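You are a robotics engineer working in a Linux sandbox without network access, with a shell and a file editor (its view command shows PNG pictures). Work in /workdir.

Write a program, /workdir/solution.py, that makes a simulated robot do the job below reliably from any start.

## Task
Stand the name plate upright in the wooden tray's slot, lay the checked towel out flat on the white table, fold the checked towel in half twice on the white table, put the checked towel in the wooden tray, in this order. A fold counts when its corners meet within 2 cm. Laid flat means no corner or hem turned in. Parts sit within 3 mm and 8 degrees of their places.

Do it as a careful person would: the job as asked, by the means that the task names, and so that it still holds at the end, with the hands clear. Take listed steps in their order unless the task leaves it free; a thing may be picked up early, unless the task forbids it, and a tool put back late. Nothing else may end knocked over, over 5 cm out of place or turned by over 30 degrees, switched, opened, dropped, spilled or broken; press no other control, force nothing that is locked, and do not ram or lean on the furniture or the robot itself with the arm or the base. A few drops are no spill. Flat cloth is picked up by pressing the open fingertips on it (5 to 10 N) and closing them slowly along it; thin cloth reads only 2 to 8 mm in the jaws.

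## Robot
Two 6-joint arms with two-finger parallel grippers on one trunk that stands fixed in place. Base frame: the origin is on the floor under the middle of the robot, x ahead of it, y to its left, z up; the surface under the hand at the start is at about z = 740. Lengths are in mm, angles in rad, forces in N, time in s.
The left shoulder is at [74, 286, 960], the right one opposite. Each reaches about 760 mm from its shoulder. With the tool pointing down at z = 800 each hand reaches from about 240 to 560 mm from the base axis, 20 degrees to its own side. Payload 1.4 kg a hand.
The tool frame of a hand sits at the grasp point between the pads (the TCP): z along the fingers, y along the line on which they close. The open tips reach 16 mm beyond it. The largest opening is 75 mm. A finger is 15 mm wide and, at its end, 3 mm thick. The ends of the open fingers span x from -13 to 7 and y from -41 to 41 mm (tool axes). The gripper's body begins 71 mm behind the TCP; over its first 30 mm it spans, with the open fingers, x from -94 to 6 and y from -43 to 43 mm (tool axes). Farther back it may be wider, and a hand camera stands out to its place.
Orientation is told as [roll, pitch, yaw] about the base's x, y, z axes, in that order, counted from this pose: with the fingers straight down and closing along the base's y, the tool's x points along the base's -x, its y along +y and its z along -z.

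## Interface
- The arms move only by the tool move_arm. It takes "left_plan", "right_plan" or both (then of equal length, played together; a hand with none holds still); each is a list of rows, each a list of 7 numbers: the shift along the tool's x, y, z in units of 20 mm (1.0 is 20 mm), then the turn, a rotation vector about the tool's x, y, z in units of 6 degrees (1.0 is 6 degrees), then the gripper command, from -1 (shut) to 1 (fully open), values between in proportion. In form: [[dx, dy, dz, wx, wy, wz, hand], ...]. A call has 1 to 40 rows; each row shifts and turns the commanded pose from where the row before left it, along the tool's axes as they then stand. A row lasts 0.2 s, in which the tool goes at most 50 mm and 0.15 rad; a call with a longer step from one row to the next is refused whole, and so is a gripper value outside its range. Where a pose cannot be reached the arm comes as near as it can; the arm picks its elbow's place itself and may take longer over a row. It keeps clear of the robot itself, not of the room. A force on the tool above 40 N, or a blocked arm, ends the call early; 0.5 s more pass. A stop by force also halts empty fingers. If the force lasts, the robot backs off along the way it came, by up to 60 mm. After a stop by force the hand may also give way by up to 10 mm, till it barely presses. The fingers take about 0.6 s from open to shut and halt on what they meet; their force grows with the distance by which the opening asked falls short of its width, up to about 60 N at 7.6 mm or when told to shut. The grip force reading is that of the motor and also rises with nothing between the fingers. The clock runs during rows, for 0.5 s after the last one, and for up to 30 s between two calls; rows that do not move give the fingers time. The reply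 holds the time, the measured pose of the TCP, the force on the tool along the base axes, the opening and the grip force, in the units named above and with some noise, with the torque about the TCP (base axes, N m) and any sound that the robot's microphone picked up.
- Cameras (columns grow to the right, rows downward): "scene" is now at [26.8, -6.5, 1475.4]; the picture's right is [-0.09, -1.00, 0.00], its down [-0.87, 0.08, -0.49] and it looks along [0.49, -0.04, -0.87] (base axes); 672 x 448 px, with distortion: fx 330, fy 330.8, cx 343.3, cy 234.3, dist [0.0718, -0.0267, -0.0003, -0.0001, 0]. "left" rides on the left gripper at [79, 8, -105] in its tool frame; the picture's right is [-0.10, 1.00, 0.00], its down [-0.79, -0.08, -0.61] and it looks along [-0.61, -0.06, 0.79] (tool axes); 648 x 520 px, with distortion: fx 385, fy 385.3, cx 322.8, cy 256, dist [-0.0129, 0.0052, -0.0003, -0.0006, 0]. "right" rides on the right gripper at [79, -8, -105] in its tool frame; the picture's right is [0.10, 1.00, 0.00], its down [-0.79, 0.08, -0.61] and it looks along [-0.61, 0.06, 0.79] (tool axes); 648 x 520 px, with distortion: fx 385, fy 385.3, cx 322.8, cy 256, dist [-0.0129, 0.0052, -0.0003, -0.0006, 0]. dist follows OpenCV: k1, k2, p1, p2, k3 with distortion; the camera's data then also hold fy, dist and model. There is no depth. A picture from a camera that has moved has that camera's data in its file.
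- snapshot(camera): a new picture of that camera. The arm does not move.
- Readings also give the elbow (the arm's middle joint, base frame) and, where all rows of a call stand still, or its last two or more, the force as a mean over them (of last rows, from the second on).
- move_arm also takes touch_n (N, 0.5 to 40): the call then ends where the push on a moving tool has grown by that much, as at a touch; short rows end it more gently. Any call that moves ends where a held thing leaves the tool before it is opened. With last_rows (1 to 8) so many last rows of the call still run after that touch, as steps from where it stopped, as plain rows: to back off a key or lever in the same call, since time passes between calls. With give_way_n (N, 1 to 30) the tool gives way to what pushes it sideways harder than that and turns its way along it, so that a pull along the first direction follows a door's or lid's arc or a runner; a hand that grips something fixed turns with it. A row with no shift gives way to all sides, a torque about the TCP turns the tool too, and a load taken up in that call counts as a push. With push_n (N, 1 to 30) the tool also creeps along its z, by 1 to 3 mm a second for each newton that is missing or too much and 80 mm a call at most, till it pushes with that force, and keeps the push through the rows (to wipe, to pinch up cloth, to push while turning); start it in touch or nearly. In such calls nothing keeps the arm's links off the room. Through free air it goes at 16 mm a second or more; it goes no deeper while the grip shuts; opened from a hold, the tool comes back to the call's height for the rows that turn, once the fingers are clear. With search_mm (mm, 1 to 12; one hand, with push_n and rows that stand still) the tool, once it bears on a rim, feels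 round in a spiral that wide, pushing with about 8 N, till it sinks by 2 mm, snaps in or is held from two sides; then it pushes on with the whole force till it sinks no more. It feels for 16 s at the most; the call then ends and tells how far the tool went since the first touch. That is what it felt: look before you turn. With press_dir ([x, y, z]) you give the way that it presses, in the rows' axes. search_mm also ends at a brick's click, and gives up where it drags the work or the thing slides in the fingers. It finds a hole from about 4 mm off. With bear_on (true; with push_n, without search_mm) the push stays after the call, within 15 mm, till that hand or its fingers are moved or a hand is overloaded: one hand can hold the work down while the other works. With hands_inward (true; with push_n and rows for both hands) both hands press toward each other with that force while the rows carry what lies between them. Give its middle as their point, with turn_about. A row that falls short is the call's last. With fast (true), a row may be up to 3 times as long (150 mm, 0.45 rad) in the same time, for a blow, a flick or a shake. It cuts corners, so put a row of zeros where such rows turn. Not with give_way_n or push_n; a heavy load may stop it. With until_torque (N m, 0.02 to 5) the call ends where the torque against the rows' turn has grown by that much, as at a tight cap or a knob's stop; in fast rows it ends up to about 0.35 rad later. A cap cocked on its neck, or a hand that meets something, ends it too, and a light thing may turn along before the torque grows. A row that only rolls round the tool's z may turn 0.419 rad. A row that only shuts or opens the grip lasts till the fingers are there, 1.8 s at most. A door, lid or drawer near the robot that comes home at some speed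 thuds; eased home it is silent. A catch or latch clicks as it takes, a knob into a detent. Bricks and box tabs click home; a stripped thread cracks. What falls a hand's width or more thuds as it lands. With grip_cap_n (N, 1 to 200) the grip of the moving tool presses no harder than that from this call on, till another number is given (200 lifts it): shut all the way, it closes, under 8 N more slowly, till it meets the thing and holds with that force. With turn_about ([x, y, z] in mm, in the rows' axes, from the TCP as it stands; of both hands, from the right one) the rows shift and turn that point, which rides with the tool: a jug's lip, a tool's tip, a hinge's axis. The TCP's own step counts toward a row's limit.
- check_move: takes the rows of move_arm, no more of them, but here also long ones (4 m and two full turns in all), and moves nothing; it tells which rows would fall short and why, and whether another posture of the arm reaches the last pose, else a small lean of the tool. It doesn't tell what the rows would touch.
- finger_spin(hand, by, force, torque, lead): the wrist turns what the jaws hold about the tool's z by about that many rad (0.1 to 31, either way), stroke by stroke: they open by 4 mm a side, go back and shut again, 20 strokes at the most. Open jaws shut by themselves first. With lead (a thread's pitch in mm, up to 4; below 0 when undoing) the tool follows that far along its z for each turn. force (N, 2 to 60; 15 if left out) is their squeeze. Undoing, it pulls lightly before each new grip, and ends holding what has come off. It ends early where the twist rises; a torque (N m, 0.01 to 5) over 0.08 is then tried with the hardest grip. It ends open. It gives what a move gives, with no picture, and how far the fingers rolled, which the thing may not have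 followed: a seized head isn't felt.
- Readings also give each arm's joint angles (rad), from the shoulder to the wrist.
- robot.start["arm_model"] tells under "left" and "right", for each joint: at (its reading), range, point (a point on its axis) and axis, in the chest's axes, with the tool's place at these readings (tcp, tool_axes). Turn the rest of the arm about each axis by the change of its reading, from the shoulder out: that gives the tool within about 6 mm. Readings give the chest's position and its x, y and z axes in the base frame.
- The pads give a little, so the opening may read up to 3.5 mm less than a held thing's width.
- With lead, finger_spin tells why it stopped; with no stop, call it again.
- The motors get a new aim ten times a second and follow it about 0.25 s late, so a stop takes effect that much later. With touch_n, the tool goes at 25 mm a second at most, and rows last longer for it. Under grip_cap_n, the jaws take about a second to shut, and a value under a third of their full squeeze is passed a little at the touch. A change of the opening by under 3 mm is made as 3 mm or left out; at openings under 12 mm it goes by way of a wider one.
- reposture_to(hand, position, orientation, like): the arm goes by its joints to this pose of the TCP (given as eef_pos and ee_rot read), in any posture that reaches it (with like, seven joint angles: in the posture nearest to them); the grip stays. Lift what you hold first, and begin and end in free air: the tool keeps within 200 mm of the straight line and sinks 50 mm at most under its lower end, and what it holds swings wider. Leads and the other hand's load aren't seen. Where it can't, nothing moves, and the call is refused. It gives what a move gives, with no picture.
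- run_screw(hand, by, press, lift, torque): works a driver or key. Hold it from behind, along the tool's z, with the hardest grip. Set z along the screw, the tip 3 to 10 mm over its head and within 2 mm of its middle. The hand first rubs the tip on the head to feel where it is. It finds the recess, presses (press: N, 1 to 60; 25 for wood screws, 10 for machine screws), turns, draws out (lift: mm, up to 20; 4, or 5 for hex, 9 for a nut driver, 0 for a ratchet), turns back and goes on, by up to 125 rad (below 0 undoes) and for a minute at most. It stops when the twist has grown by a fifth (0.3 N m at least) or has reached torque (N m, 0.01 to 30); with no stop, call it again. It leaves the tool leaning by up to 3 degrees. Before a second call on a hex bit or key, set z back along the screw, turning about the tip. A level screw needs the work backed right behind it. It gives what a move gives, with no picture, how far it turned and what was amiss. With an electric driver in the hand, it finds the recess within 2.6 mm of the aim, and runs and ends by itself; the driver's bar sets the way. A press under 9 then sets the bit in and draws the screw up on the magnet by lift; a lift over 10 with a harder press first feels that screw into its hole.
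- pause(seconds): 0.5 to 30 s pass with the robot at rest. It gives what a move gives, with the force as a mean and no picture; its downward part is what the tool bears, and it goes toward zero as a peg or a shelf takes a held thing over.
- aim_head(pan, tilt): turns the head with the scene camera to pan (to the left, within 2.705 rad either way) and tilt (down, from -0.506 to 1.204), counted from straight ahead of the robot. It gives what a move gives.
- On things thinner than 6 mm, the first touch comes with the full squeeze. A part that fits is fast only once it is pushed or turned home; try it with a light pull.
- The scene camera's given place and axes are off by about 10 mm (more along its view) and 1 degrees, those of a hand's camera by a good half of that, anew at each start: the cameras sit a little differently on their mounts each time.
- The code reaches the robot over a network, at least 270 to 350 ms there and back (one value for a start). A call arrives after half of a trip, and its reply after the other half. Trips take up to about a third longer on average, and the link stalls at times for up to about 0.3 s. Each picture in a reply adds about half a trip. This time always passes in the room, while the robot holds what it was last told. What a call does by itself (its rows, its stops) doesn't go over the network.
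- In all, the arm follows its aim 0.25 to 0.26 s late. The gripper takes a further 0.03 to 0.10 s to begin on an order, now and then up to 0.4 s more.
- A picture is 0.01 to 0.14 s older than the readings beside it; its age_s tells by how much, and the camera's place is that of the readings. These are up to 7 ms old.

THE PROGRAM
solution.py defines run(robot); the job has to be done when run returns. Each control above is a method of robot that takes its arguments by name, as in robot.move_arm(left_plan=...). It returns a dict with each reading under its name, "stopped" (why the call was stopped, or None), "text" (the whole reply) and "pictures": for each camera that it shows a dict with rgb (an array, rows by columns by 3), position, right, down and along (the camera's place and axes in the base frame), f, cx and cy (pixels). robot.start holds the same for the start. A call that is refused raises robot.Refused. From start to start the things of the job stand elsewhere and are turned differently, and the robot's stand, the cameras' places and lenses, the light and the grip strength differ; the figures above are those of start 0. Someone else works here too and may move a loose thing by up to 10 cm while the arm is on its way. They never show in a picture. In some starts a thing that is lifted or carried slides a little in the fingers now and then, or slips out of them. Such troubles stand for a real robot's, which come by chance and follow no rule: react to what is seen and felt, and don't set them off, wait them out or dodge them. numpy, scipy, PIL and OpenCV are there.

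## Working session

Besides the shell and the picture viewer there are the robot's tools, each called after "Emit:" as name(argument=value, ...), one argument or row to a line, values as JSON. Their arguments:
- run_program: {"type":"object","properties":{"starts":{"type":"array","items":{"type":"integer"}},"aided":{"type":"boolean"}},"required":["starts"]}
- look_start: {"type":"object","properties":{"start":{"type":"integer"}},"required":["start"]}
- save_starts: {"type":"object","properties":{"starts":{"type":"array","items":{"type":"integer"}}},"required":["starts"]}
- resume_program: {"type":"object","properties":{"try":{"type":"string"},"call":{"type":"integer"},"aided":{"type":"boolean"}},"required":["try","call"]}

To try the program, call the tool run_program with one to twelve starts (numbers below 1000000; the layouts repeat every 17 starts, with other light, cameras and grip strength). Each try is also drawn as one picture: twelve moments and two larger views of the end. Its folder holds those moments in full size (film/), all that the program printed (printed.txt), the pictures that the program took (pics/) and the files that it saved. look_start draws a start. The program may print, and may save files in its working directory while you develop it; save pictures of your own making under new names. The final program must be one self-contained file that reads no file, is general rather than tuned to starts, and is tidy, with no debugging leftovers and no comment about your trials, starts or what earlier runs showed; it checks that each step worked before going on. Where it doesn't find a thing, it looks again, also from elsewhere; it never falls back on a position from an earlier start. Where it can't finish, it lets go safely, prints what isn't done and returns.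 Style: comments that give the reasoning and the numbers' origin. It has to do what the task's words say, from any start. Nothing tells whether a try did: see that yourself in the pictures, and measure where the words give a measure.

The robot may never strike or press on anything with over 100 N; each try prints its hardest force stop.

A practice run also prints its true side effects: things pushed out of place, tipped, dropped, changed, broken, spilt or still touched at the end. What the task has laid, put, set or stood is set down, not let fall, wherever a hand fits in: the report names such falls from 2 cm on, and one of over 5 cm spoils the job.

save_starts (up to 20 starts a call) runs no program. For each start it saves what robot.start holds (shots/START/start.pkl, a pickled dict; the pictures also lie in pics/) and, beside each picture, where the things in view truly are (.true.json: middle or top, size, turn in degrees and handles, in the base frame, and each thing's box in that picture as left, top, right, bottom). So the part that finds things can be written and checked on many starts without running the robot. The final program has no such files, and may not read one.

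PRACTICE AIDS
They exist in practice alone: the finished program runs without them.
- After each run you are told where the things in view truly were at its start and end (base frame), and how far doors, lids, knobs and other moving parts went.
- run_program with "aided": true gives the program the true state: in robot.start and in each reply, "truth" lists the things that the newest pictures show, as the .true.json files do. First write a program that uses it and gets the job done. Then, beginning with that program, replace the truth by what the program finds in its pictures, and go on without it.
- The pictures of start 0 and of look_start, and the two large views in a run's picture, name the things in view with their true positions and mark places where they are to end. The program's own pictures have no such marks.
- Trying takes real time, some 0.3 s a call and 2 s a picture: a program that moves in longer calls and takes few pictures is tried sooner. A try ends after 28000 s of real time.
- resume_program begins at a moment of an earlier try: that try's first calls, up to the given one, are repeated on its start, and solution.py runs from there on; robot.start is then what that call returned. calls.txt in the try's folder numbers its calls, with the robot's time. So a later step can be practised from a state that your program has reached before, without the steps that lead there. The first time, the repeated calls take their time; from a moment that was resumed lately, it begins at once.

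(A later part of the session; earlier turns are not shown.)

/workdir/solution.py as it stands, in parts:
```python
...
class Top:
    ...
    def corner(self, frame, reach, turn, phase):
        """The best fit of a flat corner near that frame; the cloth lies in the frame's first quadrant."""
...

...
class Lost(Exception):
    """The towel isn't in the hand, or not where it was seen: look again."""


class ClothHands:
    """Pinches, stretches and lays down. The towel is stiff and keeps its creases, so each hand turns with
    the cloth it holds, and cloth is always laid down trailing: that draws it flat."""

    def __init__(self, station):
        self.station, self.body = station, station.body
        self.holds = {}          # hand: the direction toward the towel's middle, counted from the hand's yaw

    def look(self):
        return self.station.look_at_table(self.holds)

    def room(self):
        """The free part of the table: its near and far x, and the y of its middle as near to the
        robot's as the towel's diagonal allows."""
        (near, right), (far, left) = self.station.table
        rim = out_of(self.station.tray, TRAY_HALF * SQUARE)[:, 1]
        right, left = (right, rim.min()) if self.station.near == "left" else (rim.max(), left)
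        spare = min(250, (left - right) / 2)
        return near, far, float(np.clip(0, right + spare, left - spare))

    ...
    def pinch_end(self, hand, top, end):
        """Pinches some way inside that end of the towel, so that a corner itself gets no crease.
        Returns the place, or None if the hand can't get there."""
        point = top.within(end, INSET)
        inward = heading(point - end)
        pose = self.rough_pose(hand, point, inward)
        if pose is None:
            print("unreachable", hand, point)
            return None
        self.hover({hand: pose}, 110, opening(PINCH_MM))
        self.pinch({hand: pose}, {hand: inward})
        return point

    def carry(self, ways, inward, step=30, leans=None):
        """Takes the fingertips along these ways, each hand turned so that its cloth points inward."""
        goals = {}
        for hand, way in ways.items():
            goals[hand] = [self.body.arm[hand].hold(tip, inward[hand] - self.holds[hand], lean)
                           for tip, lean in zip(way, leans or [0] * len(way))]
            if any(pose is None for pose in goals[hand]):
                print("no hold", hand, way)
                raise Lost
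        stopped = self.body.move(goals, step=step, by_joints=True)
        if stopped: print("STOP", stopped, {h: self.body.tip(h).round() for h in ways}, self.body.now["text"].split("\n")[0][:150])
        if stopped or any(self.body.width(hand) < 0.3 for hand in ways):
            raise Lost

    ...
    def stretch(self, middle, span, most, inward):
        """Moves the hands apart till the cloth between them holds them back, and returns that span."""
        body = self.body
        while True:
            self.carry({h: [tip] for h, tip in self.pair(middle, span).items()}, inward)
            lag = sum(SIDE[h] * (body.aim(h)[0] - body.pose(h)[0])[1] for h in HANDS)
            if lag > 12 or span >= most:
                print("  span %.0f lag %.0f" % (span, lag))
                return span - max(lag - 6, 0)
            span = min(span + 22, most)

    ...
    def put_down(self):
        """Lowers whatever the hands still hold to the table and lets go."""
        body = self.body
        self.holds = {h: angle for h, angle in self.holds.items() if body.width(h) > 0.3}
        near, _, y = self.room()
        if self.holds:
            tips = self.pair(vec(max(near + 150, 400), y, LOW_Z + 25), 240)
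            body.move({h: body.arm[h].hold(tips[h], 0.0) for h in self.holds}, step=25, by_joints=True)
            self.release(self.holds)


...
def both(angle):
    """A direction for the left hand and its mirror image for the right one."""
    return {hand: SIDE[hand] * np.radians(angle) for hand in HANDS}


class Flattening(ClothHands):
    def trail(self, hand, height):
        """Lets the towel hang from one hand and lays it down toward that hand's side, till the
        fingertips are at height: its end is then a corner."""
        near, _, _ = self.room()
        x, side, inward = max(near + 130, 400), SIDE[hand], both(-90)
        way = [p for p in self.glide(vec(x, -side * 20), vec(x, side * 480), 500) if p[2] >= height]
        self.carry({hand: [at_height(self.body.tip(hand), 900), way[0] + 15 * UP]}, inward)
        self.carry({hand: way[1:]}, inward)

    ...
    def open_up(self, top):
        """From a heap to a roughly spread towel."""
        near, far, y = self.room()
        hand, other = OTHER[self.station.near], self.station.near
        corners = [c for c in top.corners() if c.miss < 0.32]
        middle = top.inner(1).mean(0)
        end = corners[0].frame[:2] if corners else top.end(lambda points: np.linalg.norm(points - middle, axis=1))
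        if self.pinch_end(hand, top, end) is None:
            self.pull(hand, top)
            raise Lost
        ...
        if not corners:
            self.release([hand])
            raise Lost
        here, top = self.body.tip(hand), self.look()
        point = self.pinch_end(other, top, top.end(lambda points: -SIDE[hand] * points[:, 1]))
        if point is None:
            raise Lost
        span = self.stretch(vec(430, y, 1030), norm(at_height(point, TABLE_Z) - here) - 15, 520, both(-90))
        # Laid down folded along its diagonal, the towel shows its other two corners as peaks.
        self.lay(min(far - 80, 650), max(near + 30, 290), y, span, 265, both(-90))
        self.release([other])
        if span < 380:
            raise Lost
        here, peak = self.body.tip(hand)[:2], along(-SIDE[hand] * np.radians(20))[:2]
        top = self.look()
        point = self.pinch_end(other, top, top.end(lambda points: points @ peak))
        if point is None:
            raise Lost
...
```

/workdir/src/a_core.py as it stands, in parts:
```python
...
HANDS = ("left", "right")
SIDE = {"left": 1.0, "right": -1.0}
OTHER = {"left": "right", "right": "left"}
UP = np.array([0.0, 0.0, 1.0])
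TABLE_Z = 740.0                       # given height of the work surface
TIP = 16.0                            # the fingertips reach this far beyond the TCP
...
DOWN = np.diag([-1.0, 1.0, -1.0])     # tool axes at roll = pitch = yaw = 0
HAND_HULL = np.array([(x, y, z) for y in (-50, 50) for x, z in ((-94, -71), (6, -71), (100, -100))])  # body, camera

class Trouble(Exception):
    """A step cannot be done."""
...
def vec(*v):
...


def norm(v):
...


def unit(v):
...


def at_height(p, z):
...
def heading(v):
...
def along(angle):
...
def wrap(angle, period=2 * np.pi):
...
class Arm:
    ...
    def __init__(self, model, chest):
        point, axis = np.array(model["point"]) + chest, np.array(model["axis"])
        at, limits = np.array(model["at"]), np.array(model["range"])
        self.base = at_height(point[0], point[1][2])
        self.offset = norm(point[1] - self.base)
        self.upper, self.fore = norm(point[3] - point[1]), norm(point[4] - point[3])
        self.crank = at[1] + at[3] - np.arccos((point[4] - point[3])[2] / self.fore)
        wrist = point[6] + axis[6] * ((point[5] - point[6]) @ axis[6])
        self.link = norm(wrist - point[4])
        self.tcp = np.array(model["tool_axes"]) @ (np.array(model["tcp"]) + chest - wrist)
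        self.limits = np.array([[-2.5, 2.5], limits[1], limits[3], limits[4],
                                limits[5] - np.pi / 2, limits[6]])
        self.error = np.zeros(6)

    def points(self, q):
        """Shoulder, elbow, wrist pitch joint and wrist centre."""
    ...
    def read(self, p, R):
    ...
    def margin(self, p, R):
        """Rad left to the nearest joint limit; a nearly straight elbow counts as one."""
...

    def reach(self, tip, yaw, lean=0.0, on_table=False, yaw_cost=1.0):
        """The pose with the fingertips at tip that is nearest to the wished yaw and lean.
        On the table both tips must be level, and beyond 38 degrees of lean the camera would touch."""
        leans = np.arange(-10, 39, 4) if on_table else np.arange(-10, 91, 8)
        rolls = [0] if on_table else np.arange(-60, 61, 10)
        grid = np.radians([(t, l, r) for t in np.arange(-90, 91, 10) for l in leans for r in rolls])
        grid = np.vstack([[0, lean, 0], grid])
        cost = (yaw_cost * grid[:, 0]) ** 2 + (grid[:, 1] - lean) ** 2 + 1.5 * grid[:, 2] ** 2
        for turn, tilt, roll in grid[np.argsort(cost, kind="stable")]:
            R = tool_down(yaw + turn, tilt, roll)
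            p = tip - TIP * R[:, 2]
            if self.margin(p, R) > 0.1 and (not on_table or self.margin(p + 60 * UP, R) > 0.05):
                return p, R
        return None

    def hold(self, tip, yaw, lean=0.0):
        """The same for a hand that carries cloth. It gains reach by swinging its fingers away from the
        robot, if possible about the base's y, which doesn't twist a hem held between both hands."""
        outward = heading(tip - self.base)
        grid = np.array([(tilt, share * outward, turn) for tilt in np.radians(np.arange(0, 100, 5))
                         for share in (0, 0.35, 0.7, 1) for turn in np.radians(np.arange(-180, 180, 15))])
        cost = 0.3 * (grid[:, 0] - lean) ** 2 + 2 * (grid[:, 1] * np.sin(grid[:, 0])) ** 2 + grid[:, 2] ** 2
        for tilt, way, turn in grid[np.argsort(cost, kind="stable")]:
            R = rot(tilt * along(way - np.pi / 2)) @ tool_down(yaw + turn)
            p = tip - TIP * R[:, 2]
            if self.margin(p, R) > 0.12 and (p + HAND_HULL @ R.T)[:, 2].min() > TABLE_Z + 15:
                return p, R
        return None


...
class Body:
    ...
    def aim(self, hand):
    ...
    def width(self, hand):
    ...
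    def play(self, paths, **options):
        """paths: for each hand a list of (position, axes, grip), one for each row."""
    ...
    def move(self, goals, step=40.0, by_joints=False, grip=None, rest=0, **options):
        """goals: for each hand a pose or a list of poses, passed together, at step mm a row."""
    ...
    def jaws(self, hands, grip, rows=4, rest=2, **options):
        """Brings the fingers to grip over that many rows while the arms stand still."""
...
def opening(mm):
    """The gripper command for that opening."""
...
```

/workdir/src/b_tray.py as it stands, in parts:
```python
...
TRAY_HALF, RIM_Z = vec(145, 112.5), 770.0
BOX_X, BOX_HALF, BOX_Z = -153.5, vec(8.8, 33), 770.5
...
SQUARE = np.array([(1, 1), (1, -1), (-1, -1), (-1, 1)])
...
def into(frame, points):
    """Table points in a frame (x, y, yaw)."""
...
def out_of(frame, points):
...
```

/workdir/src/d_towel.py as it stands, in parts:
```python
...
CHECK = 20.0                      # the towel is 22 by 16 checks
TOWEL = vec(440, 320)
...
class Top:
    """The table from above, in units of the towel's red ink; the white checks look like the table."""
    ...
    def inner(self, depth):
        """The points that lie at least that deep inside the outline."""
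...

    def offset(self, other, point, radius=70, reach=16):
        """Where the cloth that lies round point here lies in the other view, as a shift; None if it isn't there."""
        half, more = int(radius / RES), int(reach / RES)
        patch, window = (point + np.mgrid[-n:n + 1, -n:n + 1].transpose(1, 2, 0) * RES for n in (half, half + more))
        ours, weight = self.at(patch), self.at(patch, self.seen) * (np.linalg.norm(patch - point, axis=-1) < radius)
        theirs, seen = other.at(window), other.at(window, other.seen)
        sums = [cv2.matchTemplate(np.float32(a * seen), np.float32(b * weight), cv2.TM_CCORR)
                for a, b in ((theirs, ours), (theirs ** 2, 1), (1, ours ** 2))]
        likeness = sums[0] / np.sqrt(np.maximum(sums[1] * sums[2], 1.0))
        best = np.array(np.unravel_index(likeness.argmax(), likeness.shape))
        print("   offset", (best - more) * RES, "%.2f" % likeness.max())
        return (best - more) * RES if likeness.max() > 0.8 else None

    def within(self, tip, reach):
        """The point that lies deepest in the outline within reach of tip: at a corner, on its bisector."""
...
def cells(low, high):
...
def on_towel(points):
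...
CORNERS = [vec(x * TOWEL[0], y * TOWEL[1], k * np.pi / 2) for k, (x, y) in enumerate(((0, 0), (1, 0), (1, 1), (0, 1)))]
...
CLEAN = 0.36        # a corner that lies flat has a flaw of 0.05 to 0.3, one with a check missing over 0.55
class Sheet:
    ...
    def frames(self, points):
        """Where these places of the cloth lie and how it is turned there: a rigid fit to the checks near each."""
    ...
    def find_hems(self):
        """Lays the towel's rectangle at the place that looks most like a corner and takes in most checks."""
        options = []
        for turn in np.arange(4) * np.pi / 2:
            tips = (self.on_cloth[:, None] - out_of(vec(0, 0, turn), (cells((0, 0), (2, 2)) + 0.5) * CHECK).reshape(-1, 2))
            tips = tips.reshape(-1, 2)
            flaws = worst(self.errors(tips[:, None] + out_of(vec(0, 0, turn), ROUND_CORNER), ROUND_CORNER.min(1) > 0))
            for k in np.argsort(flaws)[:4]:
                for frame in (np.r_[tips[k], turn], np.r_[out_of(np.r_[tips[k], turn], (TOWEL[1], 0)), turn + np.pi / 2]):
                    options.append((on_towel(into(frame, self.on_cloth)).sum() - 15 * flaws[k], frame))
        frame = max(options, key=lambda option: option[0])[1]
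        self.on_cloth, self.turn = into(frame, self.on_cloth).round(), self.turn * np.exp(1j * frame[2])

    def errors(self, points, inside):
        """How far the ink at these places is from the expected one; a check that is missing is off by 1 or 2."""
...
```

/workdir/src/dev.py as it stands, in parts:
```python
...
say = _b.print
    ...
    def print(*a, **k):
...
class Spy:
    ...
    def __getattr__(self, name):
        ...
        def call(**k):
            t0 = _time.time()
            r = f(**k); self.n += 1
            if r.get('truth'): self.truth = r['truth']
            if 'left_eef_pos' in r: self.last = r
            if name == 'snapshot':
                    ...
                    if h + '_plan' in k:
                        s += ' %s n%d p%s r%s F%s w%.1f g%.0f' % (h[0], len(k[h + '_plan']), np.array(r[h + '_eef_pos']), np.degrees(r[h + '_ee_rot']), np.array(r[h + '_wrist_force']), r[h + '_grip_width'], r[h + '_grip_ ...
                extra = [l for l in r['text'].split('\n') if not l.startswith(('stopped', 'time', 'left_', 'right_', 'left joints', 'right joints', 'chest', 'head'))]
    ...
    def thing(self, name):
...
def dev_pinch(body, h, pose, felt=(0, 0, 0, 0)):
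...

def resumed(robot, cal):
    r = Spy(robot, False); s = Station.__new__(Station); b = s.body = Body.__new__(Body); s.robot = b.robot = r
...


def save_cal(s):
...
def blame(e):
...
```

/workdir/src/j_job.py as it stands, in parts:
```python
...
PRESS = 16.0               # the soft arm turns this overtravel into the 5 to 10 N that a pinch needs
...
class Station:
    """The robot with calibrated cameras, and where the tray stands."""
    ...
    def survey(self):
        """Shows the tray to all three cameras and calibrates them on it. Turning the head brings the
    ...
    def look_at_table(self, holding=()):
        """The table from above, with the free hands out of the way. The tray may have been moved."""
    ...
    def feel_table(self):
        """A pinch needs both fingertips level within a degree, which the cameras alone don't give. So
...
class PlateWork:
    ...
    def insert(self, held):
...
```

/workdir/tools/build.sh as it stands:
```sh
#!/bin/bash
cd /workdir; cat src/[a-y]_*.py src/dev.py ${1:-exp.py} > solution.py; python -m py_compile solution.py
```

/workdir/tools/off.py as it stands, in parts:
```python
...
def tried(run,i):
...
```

View /workdir/tmp/a.png

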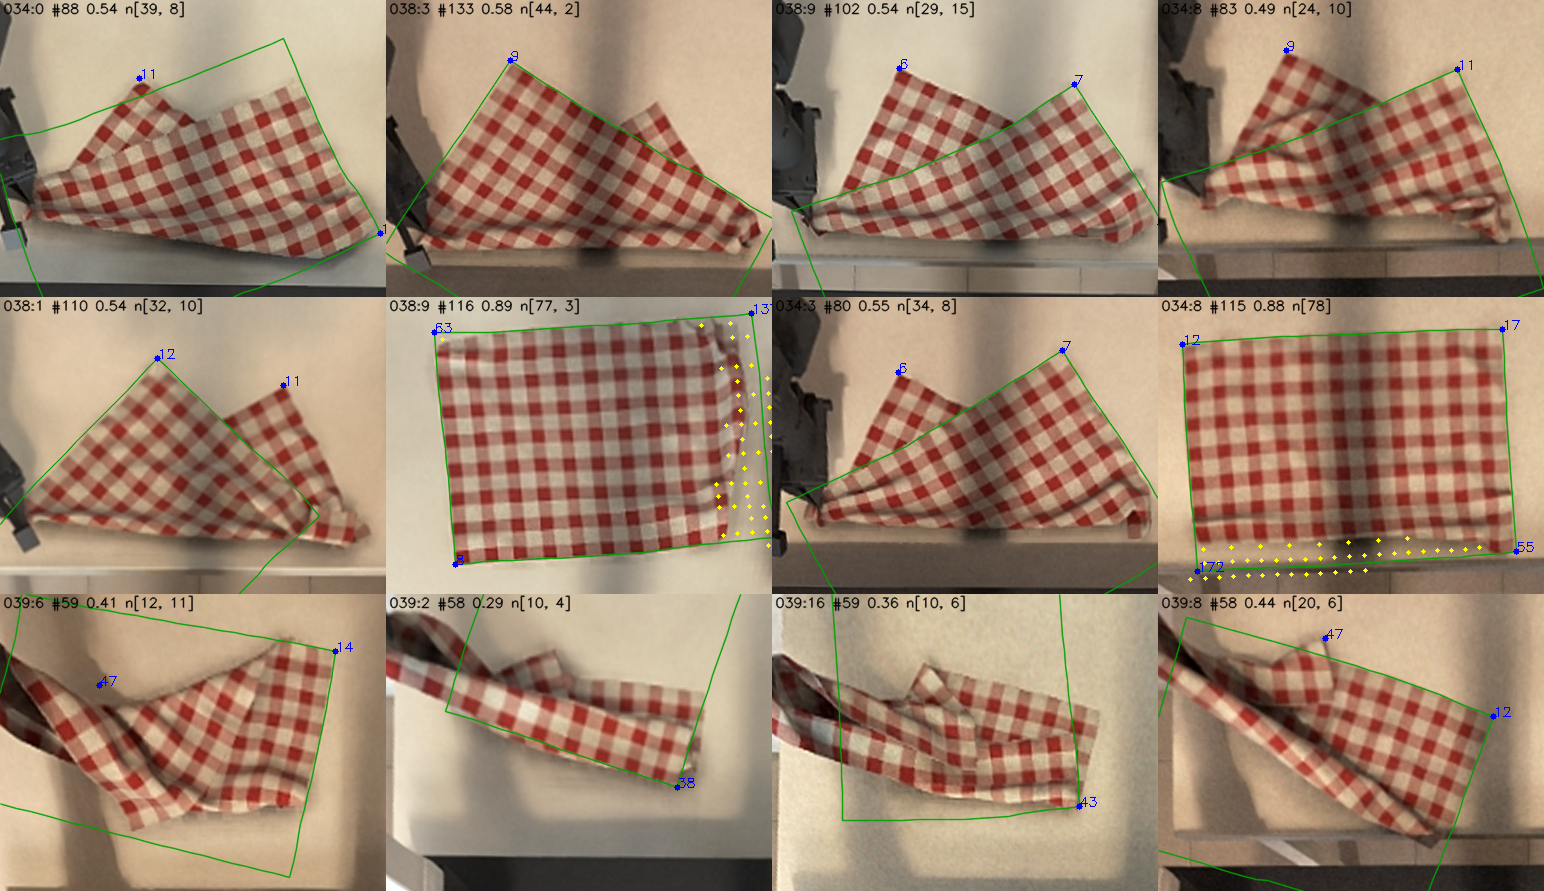

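```bash
cd /workdir; cp src/k_cloth.py tmp/k_cloth_old.py; python - <<'E'
s=open('src/d_towel.py').read()
s=s.replace("on_towel(into(frame, self.on_cloth)).sum() - 15 * flaws[k], frame))","on_towel(into(frame, self.on_cloth)).sum() - 30 * min(flaws[k], 0.5) - flaws[k], frame))")
s=s.replace("radius=70, reach=16","radius=76, reach=30")
s+='''
    def faults(self):
        """For each of the towel's checks, whether it is not where it belongs."""
        checks = (cells((0, 0), np.int32(TOWEL / CHECK)) + 0.5) * CHECK
        return self.errors(checks, 1) > 0.6

    def slack(self):
        """By how much the shortest of the four hems is too short: ridges take that up."""
        tips = np.array([corner.frame[:2] for corner in self.corners])
        return float(np.max(np.tile(TOWEL, 2) - np.linalg.norm(np.roll(tips, -1, 0) - tips, axis=1)))

    def flat(self):
        return max(corner.flaw for corner in self.corners) < CLEAN and self.faults().sum() <= 1 and self.slack() < 18
'''
open('src/d_towel.py','w').write(s)

s=open('src/a_core.py').read()
s=s.replace('''        self.error = np.zeros(6)
''','''        self.error = np.zeros(6)
        self.floor = lambda points: TABLE_Z          # how high the things under these points are
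''')
s=s.replace('''    def reach(self, tip''','''    def fits(self, p, R, margin=0.1):
        hull = p + HAND_HULL @ R.T
        return (hull[:, 2] - self.floor(hull)).min() > 12 and self.margin(p, R) > margin

    def reach(self, tip''')
s=s.replace("if self.margin(p, R) > 0.1 and (not on_table","if self.fits(p, R) and (not on_table")
s=s.replace("if self.margin(p, R) > 0.12 and (p + HAND_HULL @ R.T)[:, 2].min() > TABLE_Z + 15:","if self.fits(p, R, 0.12):")
s=s.replace("for tilt in np.radians(np.arange(0, 100, 5))","for tilt in np.radians(np.arange(-35, 100, 5))")
s=s.replace("for x, z in ((-94, -71), (6, -71), (100, -100))])  # body, camera","for x, z in ((-94, -71), (6, -71), (50, -90), (100, -100))])  # body, camera")
open('src/a_core.py','w').write(s)
E
cat > src/k_cloth.py <<'E'


# ---------------------------------------------------------------- handling cloth

PINCH_MM = 44.0          # narrower jaws raise too low a pleat to hold
INSET = 48.0             # along a corner's bisector: the corner itself then gets no crease
HEM_GRIP = vec(14, 32)   # from the side and from the held hem: the sides then hang straight
LOW_Z = TABLE_Z + 15     # fingertips at the end of a lay-down

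# Where to pinch, the heading along which the jaws are to close, and the heading toward the towel's middle.
Spot = namedtuple("Spot", "point closing inward")


class Lost(Exception):
    """The towel isn't in the hand, or not where it was seen: look again."""


class OutOfReach(Lost):
    """No pose of the hand gets to that spot."""


def both(angle):
    """A direction for the left hand and its mirror image for the right one."""
    return {hand: SIDE[hand] * np.radians(angle) for hand in HANDS}


def yaw_of(R):
    return heading(R[:, 1]) - np.pi / 2


class ClothHands:
    """Pinches, stretches and lays down. The towel is stiff and keeps its creases, so each hand turns with
    the cloth it holds, and cloth is always laid down trailing: that draws it flat."""

    def __init__(self, station):
        self.station, self.body = station, station.body
        self.holds = {}          # hand: the direction toward the towel's middle, counted from the hand's yaw
        for arm in self.body.arm.values():
            arm.floor = self.floor

    def floor(self, points):
        """The tray counts as high as the name plate on it."""
        return np.where((np.abs(into(self.station.tray, points)) < TRAY_HALF + 30).all(-1), RIM_Z + 35, TABLE_Z)

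    def look(self):
        return self.station.look_at_table(self.holds)

    def room(self):
        """The free part of the table: its near and far x, and the y of its middle as near to the
        robot's as the towel's diagonal allows."""
        (near, right), (far, left) = self.station.table
        rim = out_of(self.station.tray, TRAY_HALF * SQUARE)[:, 1]
        right, left = (right, rim.min()) if self.station.near == "left" else (rim.max(), left)
        spare = min(275, (left - right) / 2)
        return near, far, float(np.clip(0, right + spare, left - spare))

    def pinch_pose(self, hand, spot, yaw_cost=2.0):
        """Of the two yaws that close the jaws that way, the one whose camera looks at the cloth, if the wrist allows."""
        arm = self.body.arm[hand]
        azimuth = heading(spot.point - arm.base[:2])
        wish = azimuth + np.clip(wrap(spot.inward - azimuth), -0.3, 0.3)
        yaw = wish + wrap(spot.closing + np.pi / 2 - wish, np.pi)
        pose = arm.reach(at_height(spot.point, TABLE_Z), yaw, on_table=True, yaw_cost=yaw_cost)
        if pose is None:
            print("unreachable", hand, spot.point)
            raise OutOfReach
        return pose

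    def hover(self, poses, height, grip):
        self.body.move({h: (p + height * UP, R) for h, (p, R) in poses.items()}, by_joints=True, grip=grip)

    def press_depth(self, hand, p):
        """The arm is the softer the farther it reaches."""
        return PRESS + 0.06 * max(norm((p - self.body.arm[hand].base)[:2]) - 420, -60)

    def pinch(self, spots, top=None):
        """Presses the open fingertips on the cloth and closes them along it. With top, the view in which the
        spots were chosen, each hand first finds its spot in its own camera's picture."""
        body = self.body
        poses = {hand: self.pinch_pose(hand, spot) for hand, spot in spots.items()}
        self.hover(poses, 110, 1.0)
        for more in (0, 5, 8):
            aims = dict(poses)
            if top is not None:
                self.hover(poses, 30, 1.0)
                for hand, (p, R) in poses.items():
                    shift = top.offset(Top(body.look(hand), self.station.table, self.station.tray), spots[hand].point)
                    if shift is None:
                        self.hover(poses, 110, 1.0)
                        raise Lost
                    aims[hand] = p + np.r_[shift, 0], R
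                if min(body.arm[hand].margin(*aim) for hand, aim in aims.items()) < 0.02:
                    raise OutOfReach
            self.hover(aims, 55 if top is None else 22, opening(PINCH_MM))
            body.move({h: [(p + 12 * UP, R), (p - (self.press_depth(h, p) + more) * UP, R)] for h, (p, R) in aims.items()},
                      step=9, rest=1)
            felt = {h: (np.degrees(body.pose(h)[1][2, 1]), body.pose(h)[1][:, 0] @ body.now[h + "_moment"], body.tip(h)[2] - TABLE_Z, body.now[h + "_wrist_force"][2]) for h in aims}
            if body.jaws(aims, -1.0, rows=5):
                body.jaws(aims, -1.0, rows=2)          # a pleat that gives way can end the call early
            body.move({h: (p + 16 * UP, R) for h, (p, R) in aims.items()}, step=14)
            for hand, (p, R) in aims.items():
                dev_pinch(body, hand, aims[hand], felt[hand])
                if body.width(hand) > 0.5:
                    self.holds[hand] = spots[hand].inward - yaw_of(R)
                    del poses[hand]
            if not poses:
                return
        raise Lost

    def carry(self, ways, inward, step=30, leans=None):
        """Takes the fingertips along these ways, each hand turned so that its cloth points inward."""
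        goals = {}
        for hand, way in ways.items():
            goals[hand] = [self.body.arm[hand].hold(tip, inward[hand] - self.holds[hand], lean)
                           for tip, lean in zip(way, leans or [0] * len(way))]
            if any(pose is None for pose in goals[hand]):
                print("no hold", hand, way)
                raise Lost
        stopped = self.body.move(goals, step=step, by_joints=True)
        if stopped: print("STOP", stopped, {h: self.body.tip(h).round() for h in ways}, self.body.now["text"].split("\n")[0][:150])
        if stopped or any(self.body.width(hand) < 0.3 for hand in ways):
            raise Lost

    def carry_pair(self, way, span, inward, step=25, leans=None):
        self.carry({h: [middle + vec(0, SIDE[h] * span / 2, 0) for middle in way] for h in HANDS}, inward, step, leans)

    def stretch(self, middle, most, inward):
        """Lifts the towel and moves the hands apart till it holds them back; returns that span."""
        body = self.body
        span = min(max(norm(body.tip("left") - body.tip("right")) - 15, 200), most)
        while True:
            self.carry_pair([middle], span, inward, step=30)
            lag = sum(SIDE[h] * (body.aim(h)[0] - body.pose(h)[0])[1] for h in HANDS)
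            if lag > 12 or span >= most:
                print("  span %.0f lag %.0f" % (span, lag))
                return span - max(lag - 6, 0)
            span = min(span + 22, most)

    @staticmethod
    def glide(start, end, high, low):
        """The way of a lay-down. It sinks at 45 degrees and then levels out, so that the hand outruns the cloth it pays out."""
        return [np.r_[start + s * (end - start), low + (high - low) * (1 - s) ** 1.4] for s in np.linspace(0, 1, 8)]

    def release(self, hands, slide=(0, 0)):
        """The fingertips open while they press on the table: that spreads the pleat again. Sliding
        meanwhile, they spread it to that side only."""
        body, paths = self.body, {}
        for hand in hands:
            p, R = body.aim(hand)
            p, R = body.arm[hand].reach(at_height(p + TIP * R[:, 2] + np.r_[slide, 0], TABLE_Z), yaw_of(R),
                                        on_table=True, yaw_cost=2.0) or (p, R)
            down = p - (self.press_depth(hand, p) - 6) * UP
            paths[hand] = p - np.r_[slide, -8], down - np.r_[slide, 0], down, p + 70 * UP, R
        body.move({h: [(path[0], path[4]), (path[1], path[4])] for h, path in paths.items()}, step=9)
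        body.play({h: [(start + min(s, 1) * (end - start), R, opening(min(s + 0.2, 1) * (PINCH_MM + 8)))
                       for s in np.linspace(0, 1.2, 7)] for h, (_, start, end, _, R) in paths.items()})
        body.move({h: path[3:] for h, path in paths.items()}, step=15)
        for hand in hands:
            self.holds.pop(hand, None)

    def put_down(self):
        """Lowers whatever the hands still hold to the table and lets go."""
        body = self.body
        self.holds = {h: angle for h, angle in self.holds.items() if body.width(h) > 0.3}
        near, _, y = self.room()
        high = [h for h in self.holds if body.tip(h)[2] > TABLE_Z + 45]
        if high:
            body.move({h: body.arm[h].hold(vec(max(near + 100, 360), y + SIDE[h] * 130, LOW_Z + 15), 0.0) for h in high},
                      step=25, by_joints=True)
        if self.holds:
            self.release(list(self.holds))


# ---------------------------------------------------------------- step 2: laying the towel flat

def corner_spot(frame):
    inward = frame[2] + np.pi / 4
    return Spot(frame[:2] + INSET * along(inward)[:2], inward, inward)


def end_spot(top, end):
    point = top.within(end, INSET)
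    return Spot(point, heading(point - end), heading(point - end))


def hem_spot(sheet, k, inset=HEM_GRIP[0]):
    """The spot on the long hem that ends in corner k, that far from the corner."""
    x, y, yaw = sheet.frames(out_of(CORNERS[k], np.roll((inset, HEM_GRIP[1]), k))) + (0, 0, CORNERS[k][2])
    return Spot(vec(x, y), yaw + np.pi / 2 * (1 - k % 2), yaw + np.pi / 4)


def hem_inset(sheet, k):
    """How far from corner k its long hem lies open; a flap that is turned in reaches as far again."""
    faults = sheet.faults()[::-1 if k in (1, 2) else 1, ::-1 if k > 1 else 1][:, :3].any(1)
    for count in range(len(faults) - 3):
        if not faults[count:count + 4].any():
            return HEM_GRIP[0] + (CHECK * count + 30 if count else 0)
    return TOWEL[0]


class Flattening(ClothHands):
    def run(self):
        self.stalls = 0
        for _ in range(30):
            top = self.look()
            sheets = top.sheets()
            dev_state(self.body, sheets)
            if sheets and sheets[0].flat():
                return sheets[0]
            try:
                self.improve(top, sheets)
            except Lost as lost:
                blame(lost)
                self.put_down()
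                if isinstance(lost, OutOfReach):
                    self.fetch()
        raise Trouble("the towel does not lie flat")

    def improve(self, top, sheets):
        if sheets and len(sheets[0].members) >= 36:
            sheet = sheets[0]
            insets = [hem_inset(sheet, k) for k in range(4)]
            clean = [corner.flaw < CLEAN for corner in sheet.corners]
            first = min((0, 2), key=lambda k: insets[k] + insets[k + 1] + 0.05 * sheet.corners[k].frame[0])
            print("  insets", insets)
            if insets[first] + insets[first + 1] < 210:
                spots = sorted((hem_spot(sheet, k, insets[k]) for k in (first, first + 1)), key=lambda spot: -spot.point[1])
                self.pinch(dict(zip(HANDS, spots)), top)
                way = 1 if np.sin(spots[0].inward - heading(spots[1].point - spots[0].point)) < 0 else -1
                self.lay_hem(way, TOWEL[0] - insets[first] - insets[first + 1] + 12)
                return
        self.open_up(top, sheets)

    def fetch(self):
        """Draws the towel toward the middle of the free room by its nearest part."""
        top = self.look()
        near, _, y = self.room()
        shift = vec(max(near + 150, 410), y) - top.inner(1).mean(0)
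        hand = "left" if shift[1] < 0 else "right"
        spot = end_spot(top, top.end(lambda points: points @ unit(shift)))
        try:
            self.pinch({hand: spot})
            self.carry({hand: [at_height(spot.point + shift, LOW_Z + 10)]}, {hand: spot.inward})
        except Lost:
            pass
        self.put_down()

    def trail(self, hand, height):
        """Lets the towel hang from one hand and lays it down toward that hand's side, till the
        fingertips are at height: its end is then a corner."""
        near, _, _ = self.room()
        x, side = max(near + 130, 400), SIDE[hand]
        way = [p for p in self.glide(vec(x, -side * 20), vec(x, side * 480), TABLE_Z + 515, LOW_Z) if p[2] >= height]
        self.carry({hand: [at_height(self.body.tip(hand), 900), way[0] + 15 * UP] + way[1:]}, both(-90))

    def open_up(self, top, sheets):
        """From a heap to a roughly spread towel."""
        hand, other = OTHER[self.station.near], self.station.near
        corners = sorted((c for sheet in sheets for c in sheet.corners if c.flaw < CLEAN),
                         key=lambda c: norm(c.frame[:2] - self.body.arm[hand].base[:2]))
        if not corners:
            middle = top.inner(1).mean(0)
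            self.pinch({hand: end_spot(top, top.end(lambda points: np.linalg.norm(points - middle, axis=1)))})
            self.trail(hand, 0)
            self.release([hand])
            return
        self.pinch({hand: corner_spot(corners[0].frame)})
        self.trail(hand, 880)
        top = self.look()
        dev_state(self.body, top.sheets())
        end = top.end(lambda points: -SIDE[hand] * points[:, 1])
        corners = [c for sheet in top.sheets() for c in sheet.corners if c.flaw < CLEAN and SIDE[hand] * (c.frame[1] - end[1]) < 70]
        self.pinch({other: corner_spot(min(corners, key=lambda c: c.flaw).frame) if corners else end_spot(top, end)})
        self.lay_diagonal()

    def lay_diagonal(self):
        """Laid down folded along its diagonal, the towel shows its other two corners as peaks.
        A long hem runs from the upper peak to one of the hands."""
        near, far, y = self.room()
        span = self.stretch(vec(430, y, 1030), 480, both(-90))
        self.carry_pair(self.glide(vec(min(far - 80, 650), y), vec(max(near + 35, 275), y), 1020, LOW_Z), span, both(-90))
        top = self.look()
        sheets = top.sheets()
        dev_state(self.body, sheets)
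        clean = [k for sheet in sheets[:1] for k in range(4) if sheet.corners[k].flaw < CLEAN]
        options = []
        for k in clean:
            frame = sheets[0].corners[k].frame
            for hand in HANDS:
                x, y = into(frame, self.body.tip(hand))
                axis = 0 if SIDE[hand] * np.sin(frame[2] + np.pi / 4) * 0 + (hand == "left") else 1
                run, off = ((x, y), (y, x))[axis]
                if 335 < run < 450 and -25 < off < 90:
                    options.append((-run, hand, frame, axis))
        if not options:
            self.release(HANDS)
            return
        run, hand, frame, axis = min(options, key=lambda option: option[0])
        print("  keep", hand, -run)
        self.release([OTHER[hand]], (0, -SIDE[hand] * 20))
        self.pinch({OTHER[hand]: Spot(out_of(frame, np.roll(HEM_GRIP, axis)), frame[2] + np.pi / 2 * (1 - axis), frame[2] + np.pi / 4)}, top)
        self.lay_hem(1, 420)

    def lay_hem(self, way, most):
        """Both hands hold a long hem and lay the towel down, going away from the robot (way = 1) or toward it."""
        near, far, y = self.room()
        inward, ahead = both(-90 - 45 * way), vec(way, 0)
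        span = self.stretch(vec(450, y, 1060), most, inward)
        if way > 0:
            end = vec(max(near + 305, 570), y)
            start = end - 375 * ahead
        else:
            start, end = vec(min(far - 60, 700), y), vec(max(near + 50, 280), y)
        # With the fingertips swung forward, the strip beyond them lands pointing outward.
        glide = self.glide(start, end - 45 * ahead, 1045, 785) + [np.r_[end - 32 * ahead, LOW_Z]]
        self.carry_pair(glide, span, inward, leans=[0] * 7 + [way * np.radians(35)] * 2)
        self.release(HANDS, 32 * ahead)
E
python - <<'E'
s=open('/workdir/src/k_cloth.py').read()
s=s.replace('''                axis = 0 if SIDE[hand] * np.sin(frame[2] + np.pi / 4) * 0 + (hand == "left") else 1
''','''                axis = int(hand == "right")
''')
open('/workdir/src/k_cloth.py','w').write(s)
s=open('/workdir/src/dev.py').read()
s=s.replace('def resumed(','''def dev_state(body, sheets):
    t = body.robot.thing('checked towel'); s = sheets[0] if sheets else None
    print('#%d t%.0f open %s' % (body.robot.n, body.now['time'], t and t['lies_open']), [len(x.members) for x in sheets[:3]],
          s and '%s faults %d slack %.0f' % (' '.join('%.2f' % c.flaw for c in s.corners), s.faults().sum(), s.slack()))
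    if body.now['time'] > LIMIT: raise Trouble('time')


LIMIT = 1e9


def resumed(''')
open('/workdir/src/dev.py','w').write(s)
E
cat > exp.py <<'E'

LIMIT = 430
def run(robot):
    r=Spy(robot,False); s=Station(r); s.survey(); s.feel_table(); save_cal(s)
    f=Flattening(s)
    try:
        f.run(); say('flat', s.body.now['time'])
    except Exception as e: blame(e); say('not flat', repr(e)); f.put_down()
E
tools/build.sh; cat > tmp/t6.py <<'E'
import sys; sys.path.insert(0,'/workdir/tools')
from off import *
import time
b,vs,t=tried('034',3); s=Station.__new__(Station); s.body=b; s.tray=t; s.table=b.table; s.near='right'
f=Flattening(s)
top=Top(vs[80],b.table,t); sh=top.sheets()[0]; fr=[c for c in sh.corners if c.flaw<CLEAN][0].frame
print(fr, into(fr,np.array(vs[80].rec['state']['left_eef_pos'])))
top=Top(vs[94],b.table,t); sh=top.sheets()[0]; print([hem_inset(sh,k) for k in range(4)], sh.slack(), sh.faults().sum())
for k in range(4): sp=hem_spot(sh,k); print(k,sh.corners[k].frame[:2],sp.point,np.degrees([sp.closing,sp.inward]))
def desc(p):
    if p is None: return None
    R=p[1]; return 'yaw %.0f z-axis %s'%(np.degrees(yaw_of(R)),(R[:,2]*100).round())
for x0,y0 in ((135,-358),(135,-158),(285,-158),(285,-300)):
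    s.table=(vec(x0,y0-282),vec(x0+590,y0+788)); s.tray=vec(x0+285,y0-112,0); near,far,y=f.room(); print('room',near,far,y)
    end=max(near+305,570); t0=time.time()
    for h in HANDS:
        yy=y+SIDE[h]*206; a=b.arm[h]
        print(' ',h,'start',desc(a.hold(vec(end-375,yy,1045),-SIDE[h]*np.pi/2)),'| end',desc(a.hold(vec(end-32,yy,LOW_Z),-SIDE[h]*np.pi/2,0.6)),'| iron',desc(a.reach(vec(end,yy,740),-SIDE[h]*np.pi/2,on_table=True,yaw_cost=2)))
        e2=max(near+50,280)
        print('      toward',desc(a.hold(vec(min(far-60,700),yy,1045),-SIDE[h]*np.pi/2)),'| end',desc(a.hold(vec(e2+32,yy,LOW_Z),-SIDE[h]*np.pi/2,-0.6)),'| far pinch',desc(a.reach(vec(e2+256,yy,740),-SIDE[h]*np.pi/2,on_table=True,yaw_cost=2)))
    print(time.time()-t0)
print(t, TRAY_HALF)
E
python tmp/t6.py
```

```text
[ 502.6 -125.     2.1] [389.8  -0.6]
[np.float64(14.0), np.float64(14.0), np.float64(84.0), np.float64(124.0)] 12.025051974368466 9
0 [378.3 195.6] [409.8 183. ] [  0.6 -44.4]
1 [ 386.7 -235.2] [ 416.4 -220.7] [ 2.1 47.1]
2 [ 699.4 -224.1] [ 667.8 -210.1] [182.3 137.3]
3 [695.6 203.9] [663.4 190.9] [179.9 224.9]
room 135.0 725.0 0.0
  left start yaw -87 z-axis [ 56. -12. -82.] | end yaw -90 z-axis [ 57.   0. -82.] | iron yaw -90 z-axis [  0. -24. -97.]
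      toward yaw -90 z-axis [ 71.   0. -71.] | end yaw -90 z-axis [-57.  -0. -82.] | far pinch yaw -90 z-axis [   0.    0. -100.]
  right start yaw 88 z-axis [ 49.  11. -87.] | end yaw 90 z-axis [ 57.   0. -82.] | iron yaw 90 z-axis [  0.  17. -98.]
      toward yaw 90 z-axis [ 71.   0. -71.] | end yaw 90 z-axis [-57.  -0. -82.] | far pinch yaw 90 z-axis [   0.    0. -100.]
0.060671091079711914
room 135.0 725.0 117.5
  left start yaw -72 z-axis [ 57.   0. -82.] | end yaw -90 z-axis [ 57.   0. -82.] | iron yaw -90 z-axis [   0.    0. -100.]
      toward yaw -90 z-axis [ 71.   0. -71.] | end yaw -90 z-axis [-57.  -0. -82.] | far pinch yaw -90 z-axis [   0.    0. -100.]
  right start yaw 89 z-axis [ 32.  12. -94.] | end yaw 90 z-axis [ 50.   0. -87.] | iron yaw 50 z-axis [ 20.  24. -95.]
      toward yaw 90 z-axis [ 82.   0. -57.] | end yaw 90 z-axis [-50.  -0. -87.] | far pinch yaw 90 z-axis [  0.  24. -97.]
0.07876753807067871
room 285.0 875.0 117.5
  left start yaw -90 z-axis [ 50.   0. -87.] | end yaw -90 z-axis [ 57.   0. -82.] | iron yaw -100 z-axis [  2.  10. -99.]
      toward yaw -90 z-axis [ 77.   0. -64.] | end yaw -90 z-axis [-57.  -0. -82.] | far pinch yaw -100 z-axis [  3.  17. -98.]
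  right start yaw 89 z-axis [ 32.  11. -94.] | end yaw 90 z-axis [ 50.   0. -87.] | iron None
      toward yaw 84 z-axis [ 86.  10. -50.] | end yaw 90 z-axis [-42.  -0. -91.] | far pinch None
0.09586071968078613
room 285.0 875.0 0.0
  left start yaw -89 z-axis [ 41.  -8. -91.] | end yaw -90 z-axis [ 57.   0. -82.] | iron yaw -80 z-axis [  8. -43. -90.]
      toward yaw -90 z-axis [ 82.   0. -57.] | end yaw -90 z-axis [-50.  -0. -87.] | far pinch yaw -80 z-axis [  8. -43. -90.]
  right start yaw 89 z-axis [ 41.   8. -91.] | end yaw 90 z-axis [ 57.   0. -82.] | iron yaw -240 z-axis [  5.  -9. -99.]
      toward yaw 90 z-axis [ 82.   0. -57.] | end yaw 90 z-axis [-57.  -0. -82.] | far pinch yaw -240 z-axis [  5.  -9. -99.]
0.05872035026550293
[ 415.4 -419.5   -0. ] [145.  112.5]
```

```bash
cd /workdir; grep -n "BOX_X\b.*=\|RIM_Z.*=" src/b_tray.py | head -3; python - <<'E'
s=open('src/k_cloth.py').read()
s=s.replace('''        """The tray counts as high as the name plate on it."""
        return np.where((np.abs(into(self.station.tray, points)) < TRAY_HALF + 30).all(-1), RIM_Z + 35, TABLE_Z)''','''        """The height of the table, the tray or the name plate, with some room round them."""
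        points = into(self.station.tray, points)
        tray, plate = (np.abs(points) < TRAY_HALF + 25).all(-1), (np.abs(points - (BOX_X, 0)) < (55, 75)).all(-1)
        return np.select([plate, tray], [RIM_Z + 35, RIM_Z], TABLE_Z)''')
s=s.replace('''    def room(self):
        """The free part of the table: its near and far x, and the y of its middle as near to the
        robot's as the towel's diagonal allows."""''','''    def room(self, half=TOWEL[0] / 2 + 25):
        """The table's near and far x, and the y nearest to the robot's that has that much free table on both sides."""''')
s=s.replace("spare = min(275, (left - right) / 2)","spare = min(half, (left - right) / 2)")
s=s.replace('''        near, far, y = self.room()
        span = self.stretch(vec(430, y, 1030), 480''','''        near, far, y = self.room(norm(TOWEL) / 2 + 15)
        span = self.stretch(vec(430, y, 1030), 480''')
s=s.replace("end = vec(max(near + 305, 570), y)","end = vec(max(near + 295, 570), y)")
open('src/k_cloth.py','w').write(s)
E
sed -i 's/end=max(near+305,570)/end=max(near+295,570)/' tmp/t6.py; python tmp/t6.py | grep -A4 "room 285" | cut -c1-170; tools/build.sh; python -c "import ast;ast.parse(open('solution.py').read())"
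```

```text
6:TRAY_HALF, RIM_Z = vec(145, 112.5), 770.0
7:BOX_X, BOX_HALF, BOX_Z = -153.5, vec(8.8, 33), 770.5
room 285.0 875.0 87.5
  left start yaw -72 z-axis [ 57.  -1. -82.] | end yaw -90 z-axis [ 57.   0. -82.] | iron yaw -100 z-axis [   1.    3. -100.]
      toward yaw -90 z-axis [ 77.   0. -64.] | end yaw -90 z-axis [-57.  -0. -82.] | far pinch yaw -80 z-axis [ 10. -55. -83.]
  right start yaw 89 z-axis [ 33.  11. -94.] | end yaw 90 z-axis [ 57.   0. -82.] | iron yaw 80 z-axis [  8.  43. -90.]
      toward yaw 90 z-axis [ 87.   0. -50.] | end yaw 90 z-axis [-50.  -0. -87.] | far pinch yaw 70 z-axis [ 15.  41. -90.]
--
room 285.0 875.0 0.0
  left start yaw -88 z-axis [ 49. -10. -87.] | end yaw -90 z-axis [ 57.   0. -82.] | iron yaw -80 z-axis [  5. -30. -95.]
      toward yaw -90 z-axis [ 82.   0. -57.] | end yaw -90 z-axis [-50.  -0. -87.] | far pinch yaw -80 z-axis [  8. -43. -90.]
  right start yaw 89 z-axis [ 41.   8. -91.] | end yaw 90 z-axis [ 57.   0. -82.] | iron yaw 90 z-axis [  0.  44. -90.]
      toward yaw 90 z-axis [ 82.   0. -57.] | end yaw 90 z-axis [-57.  -0. -82.] | far pinch yaw 80 z-axis [  8.  43. -90.]
```

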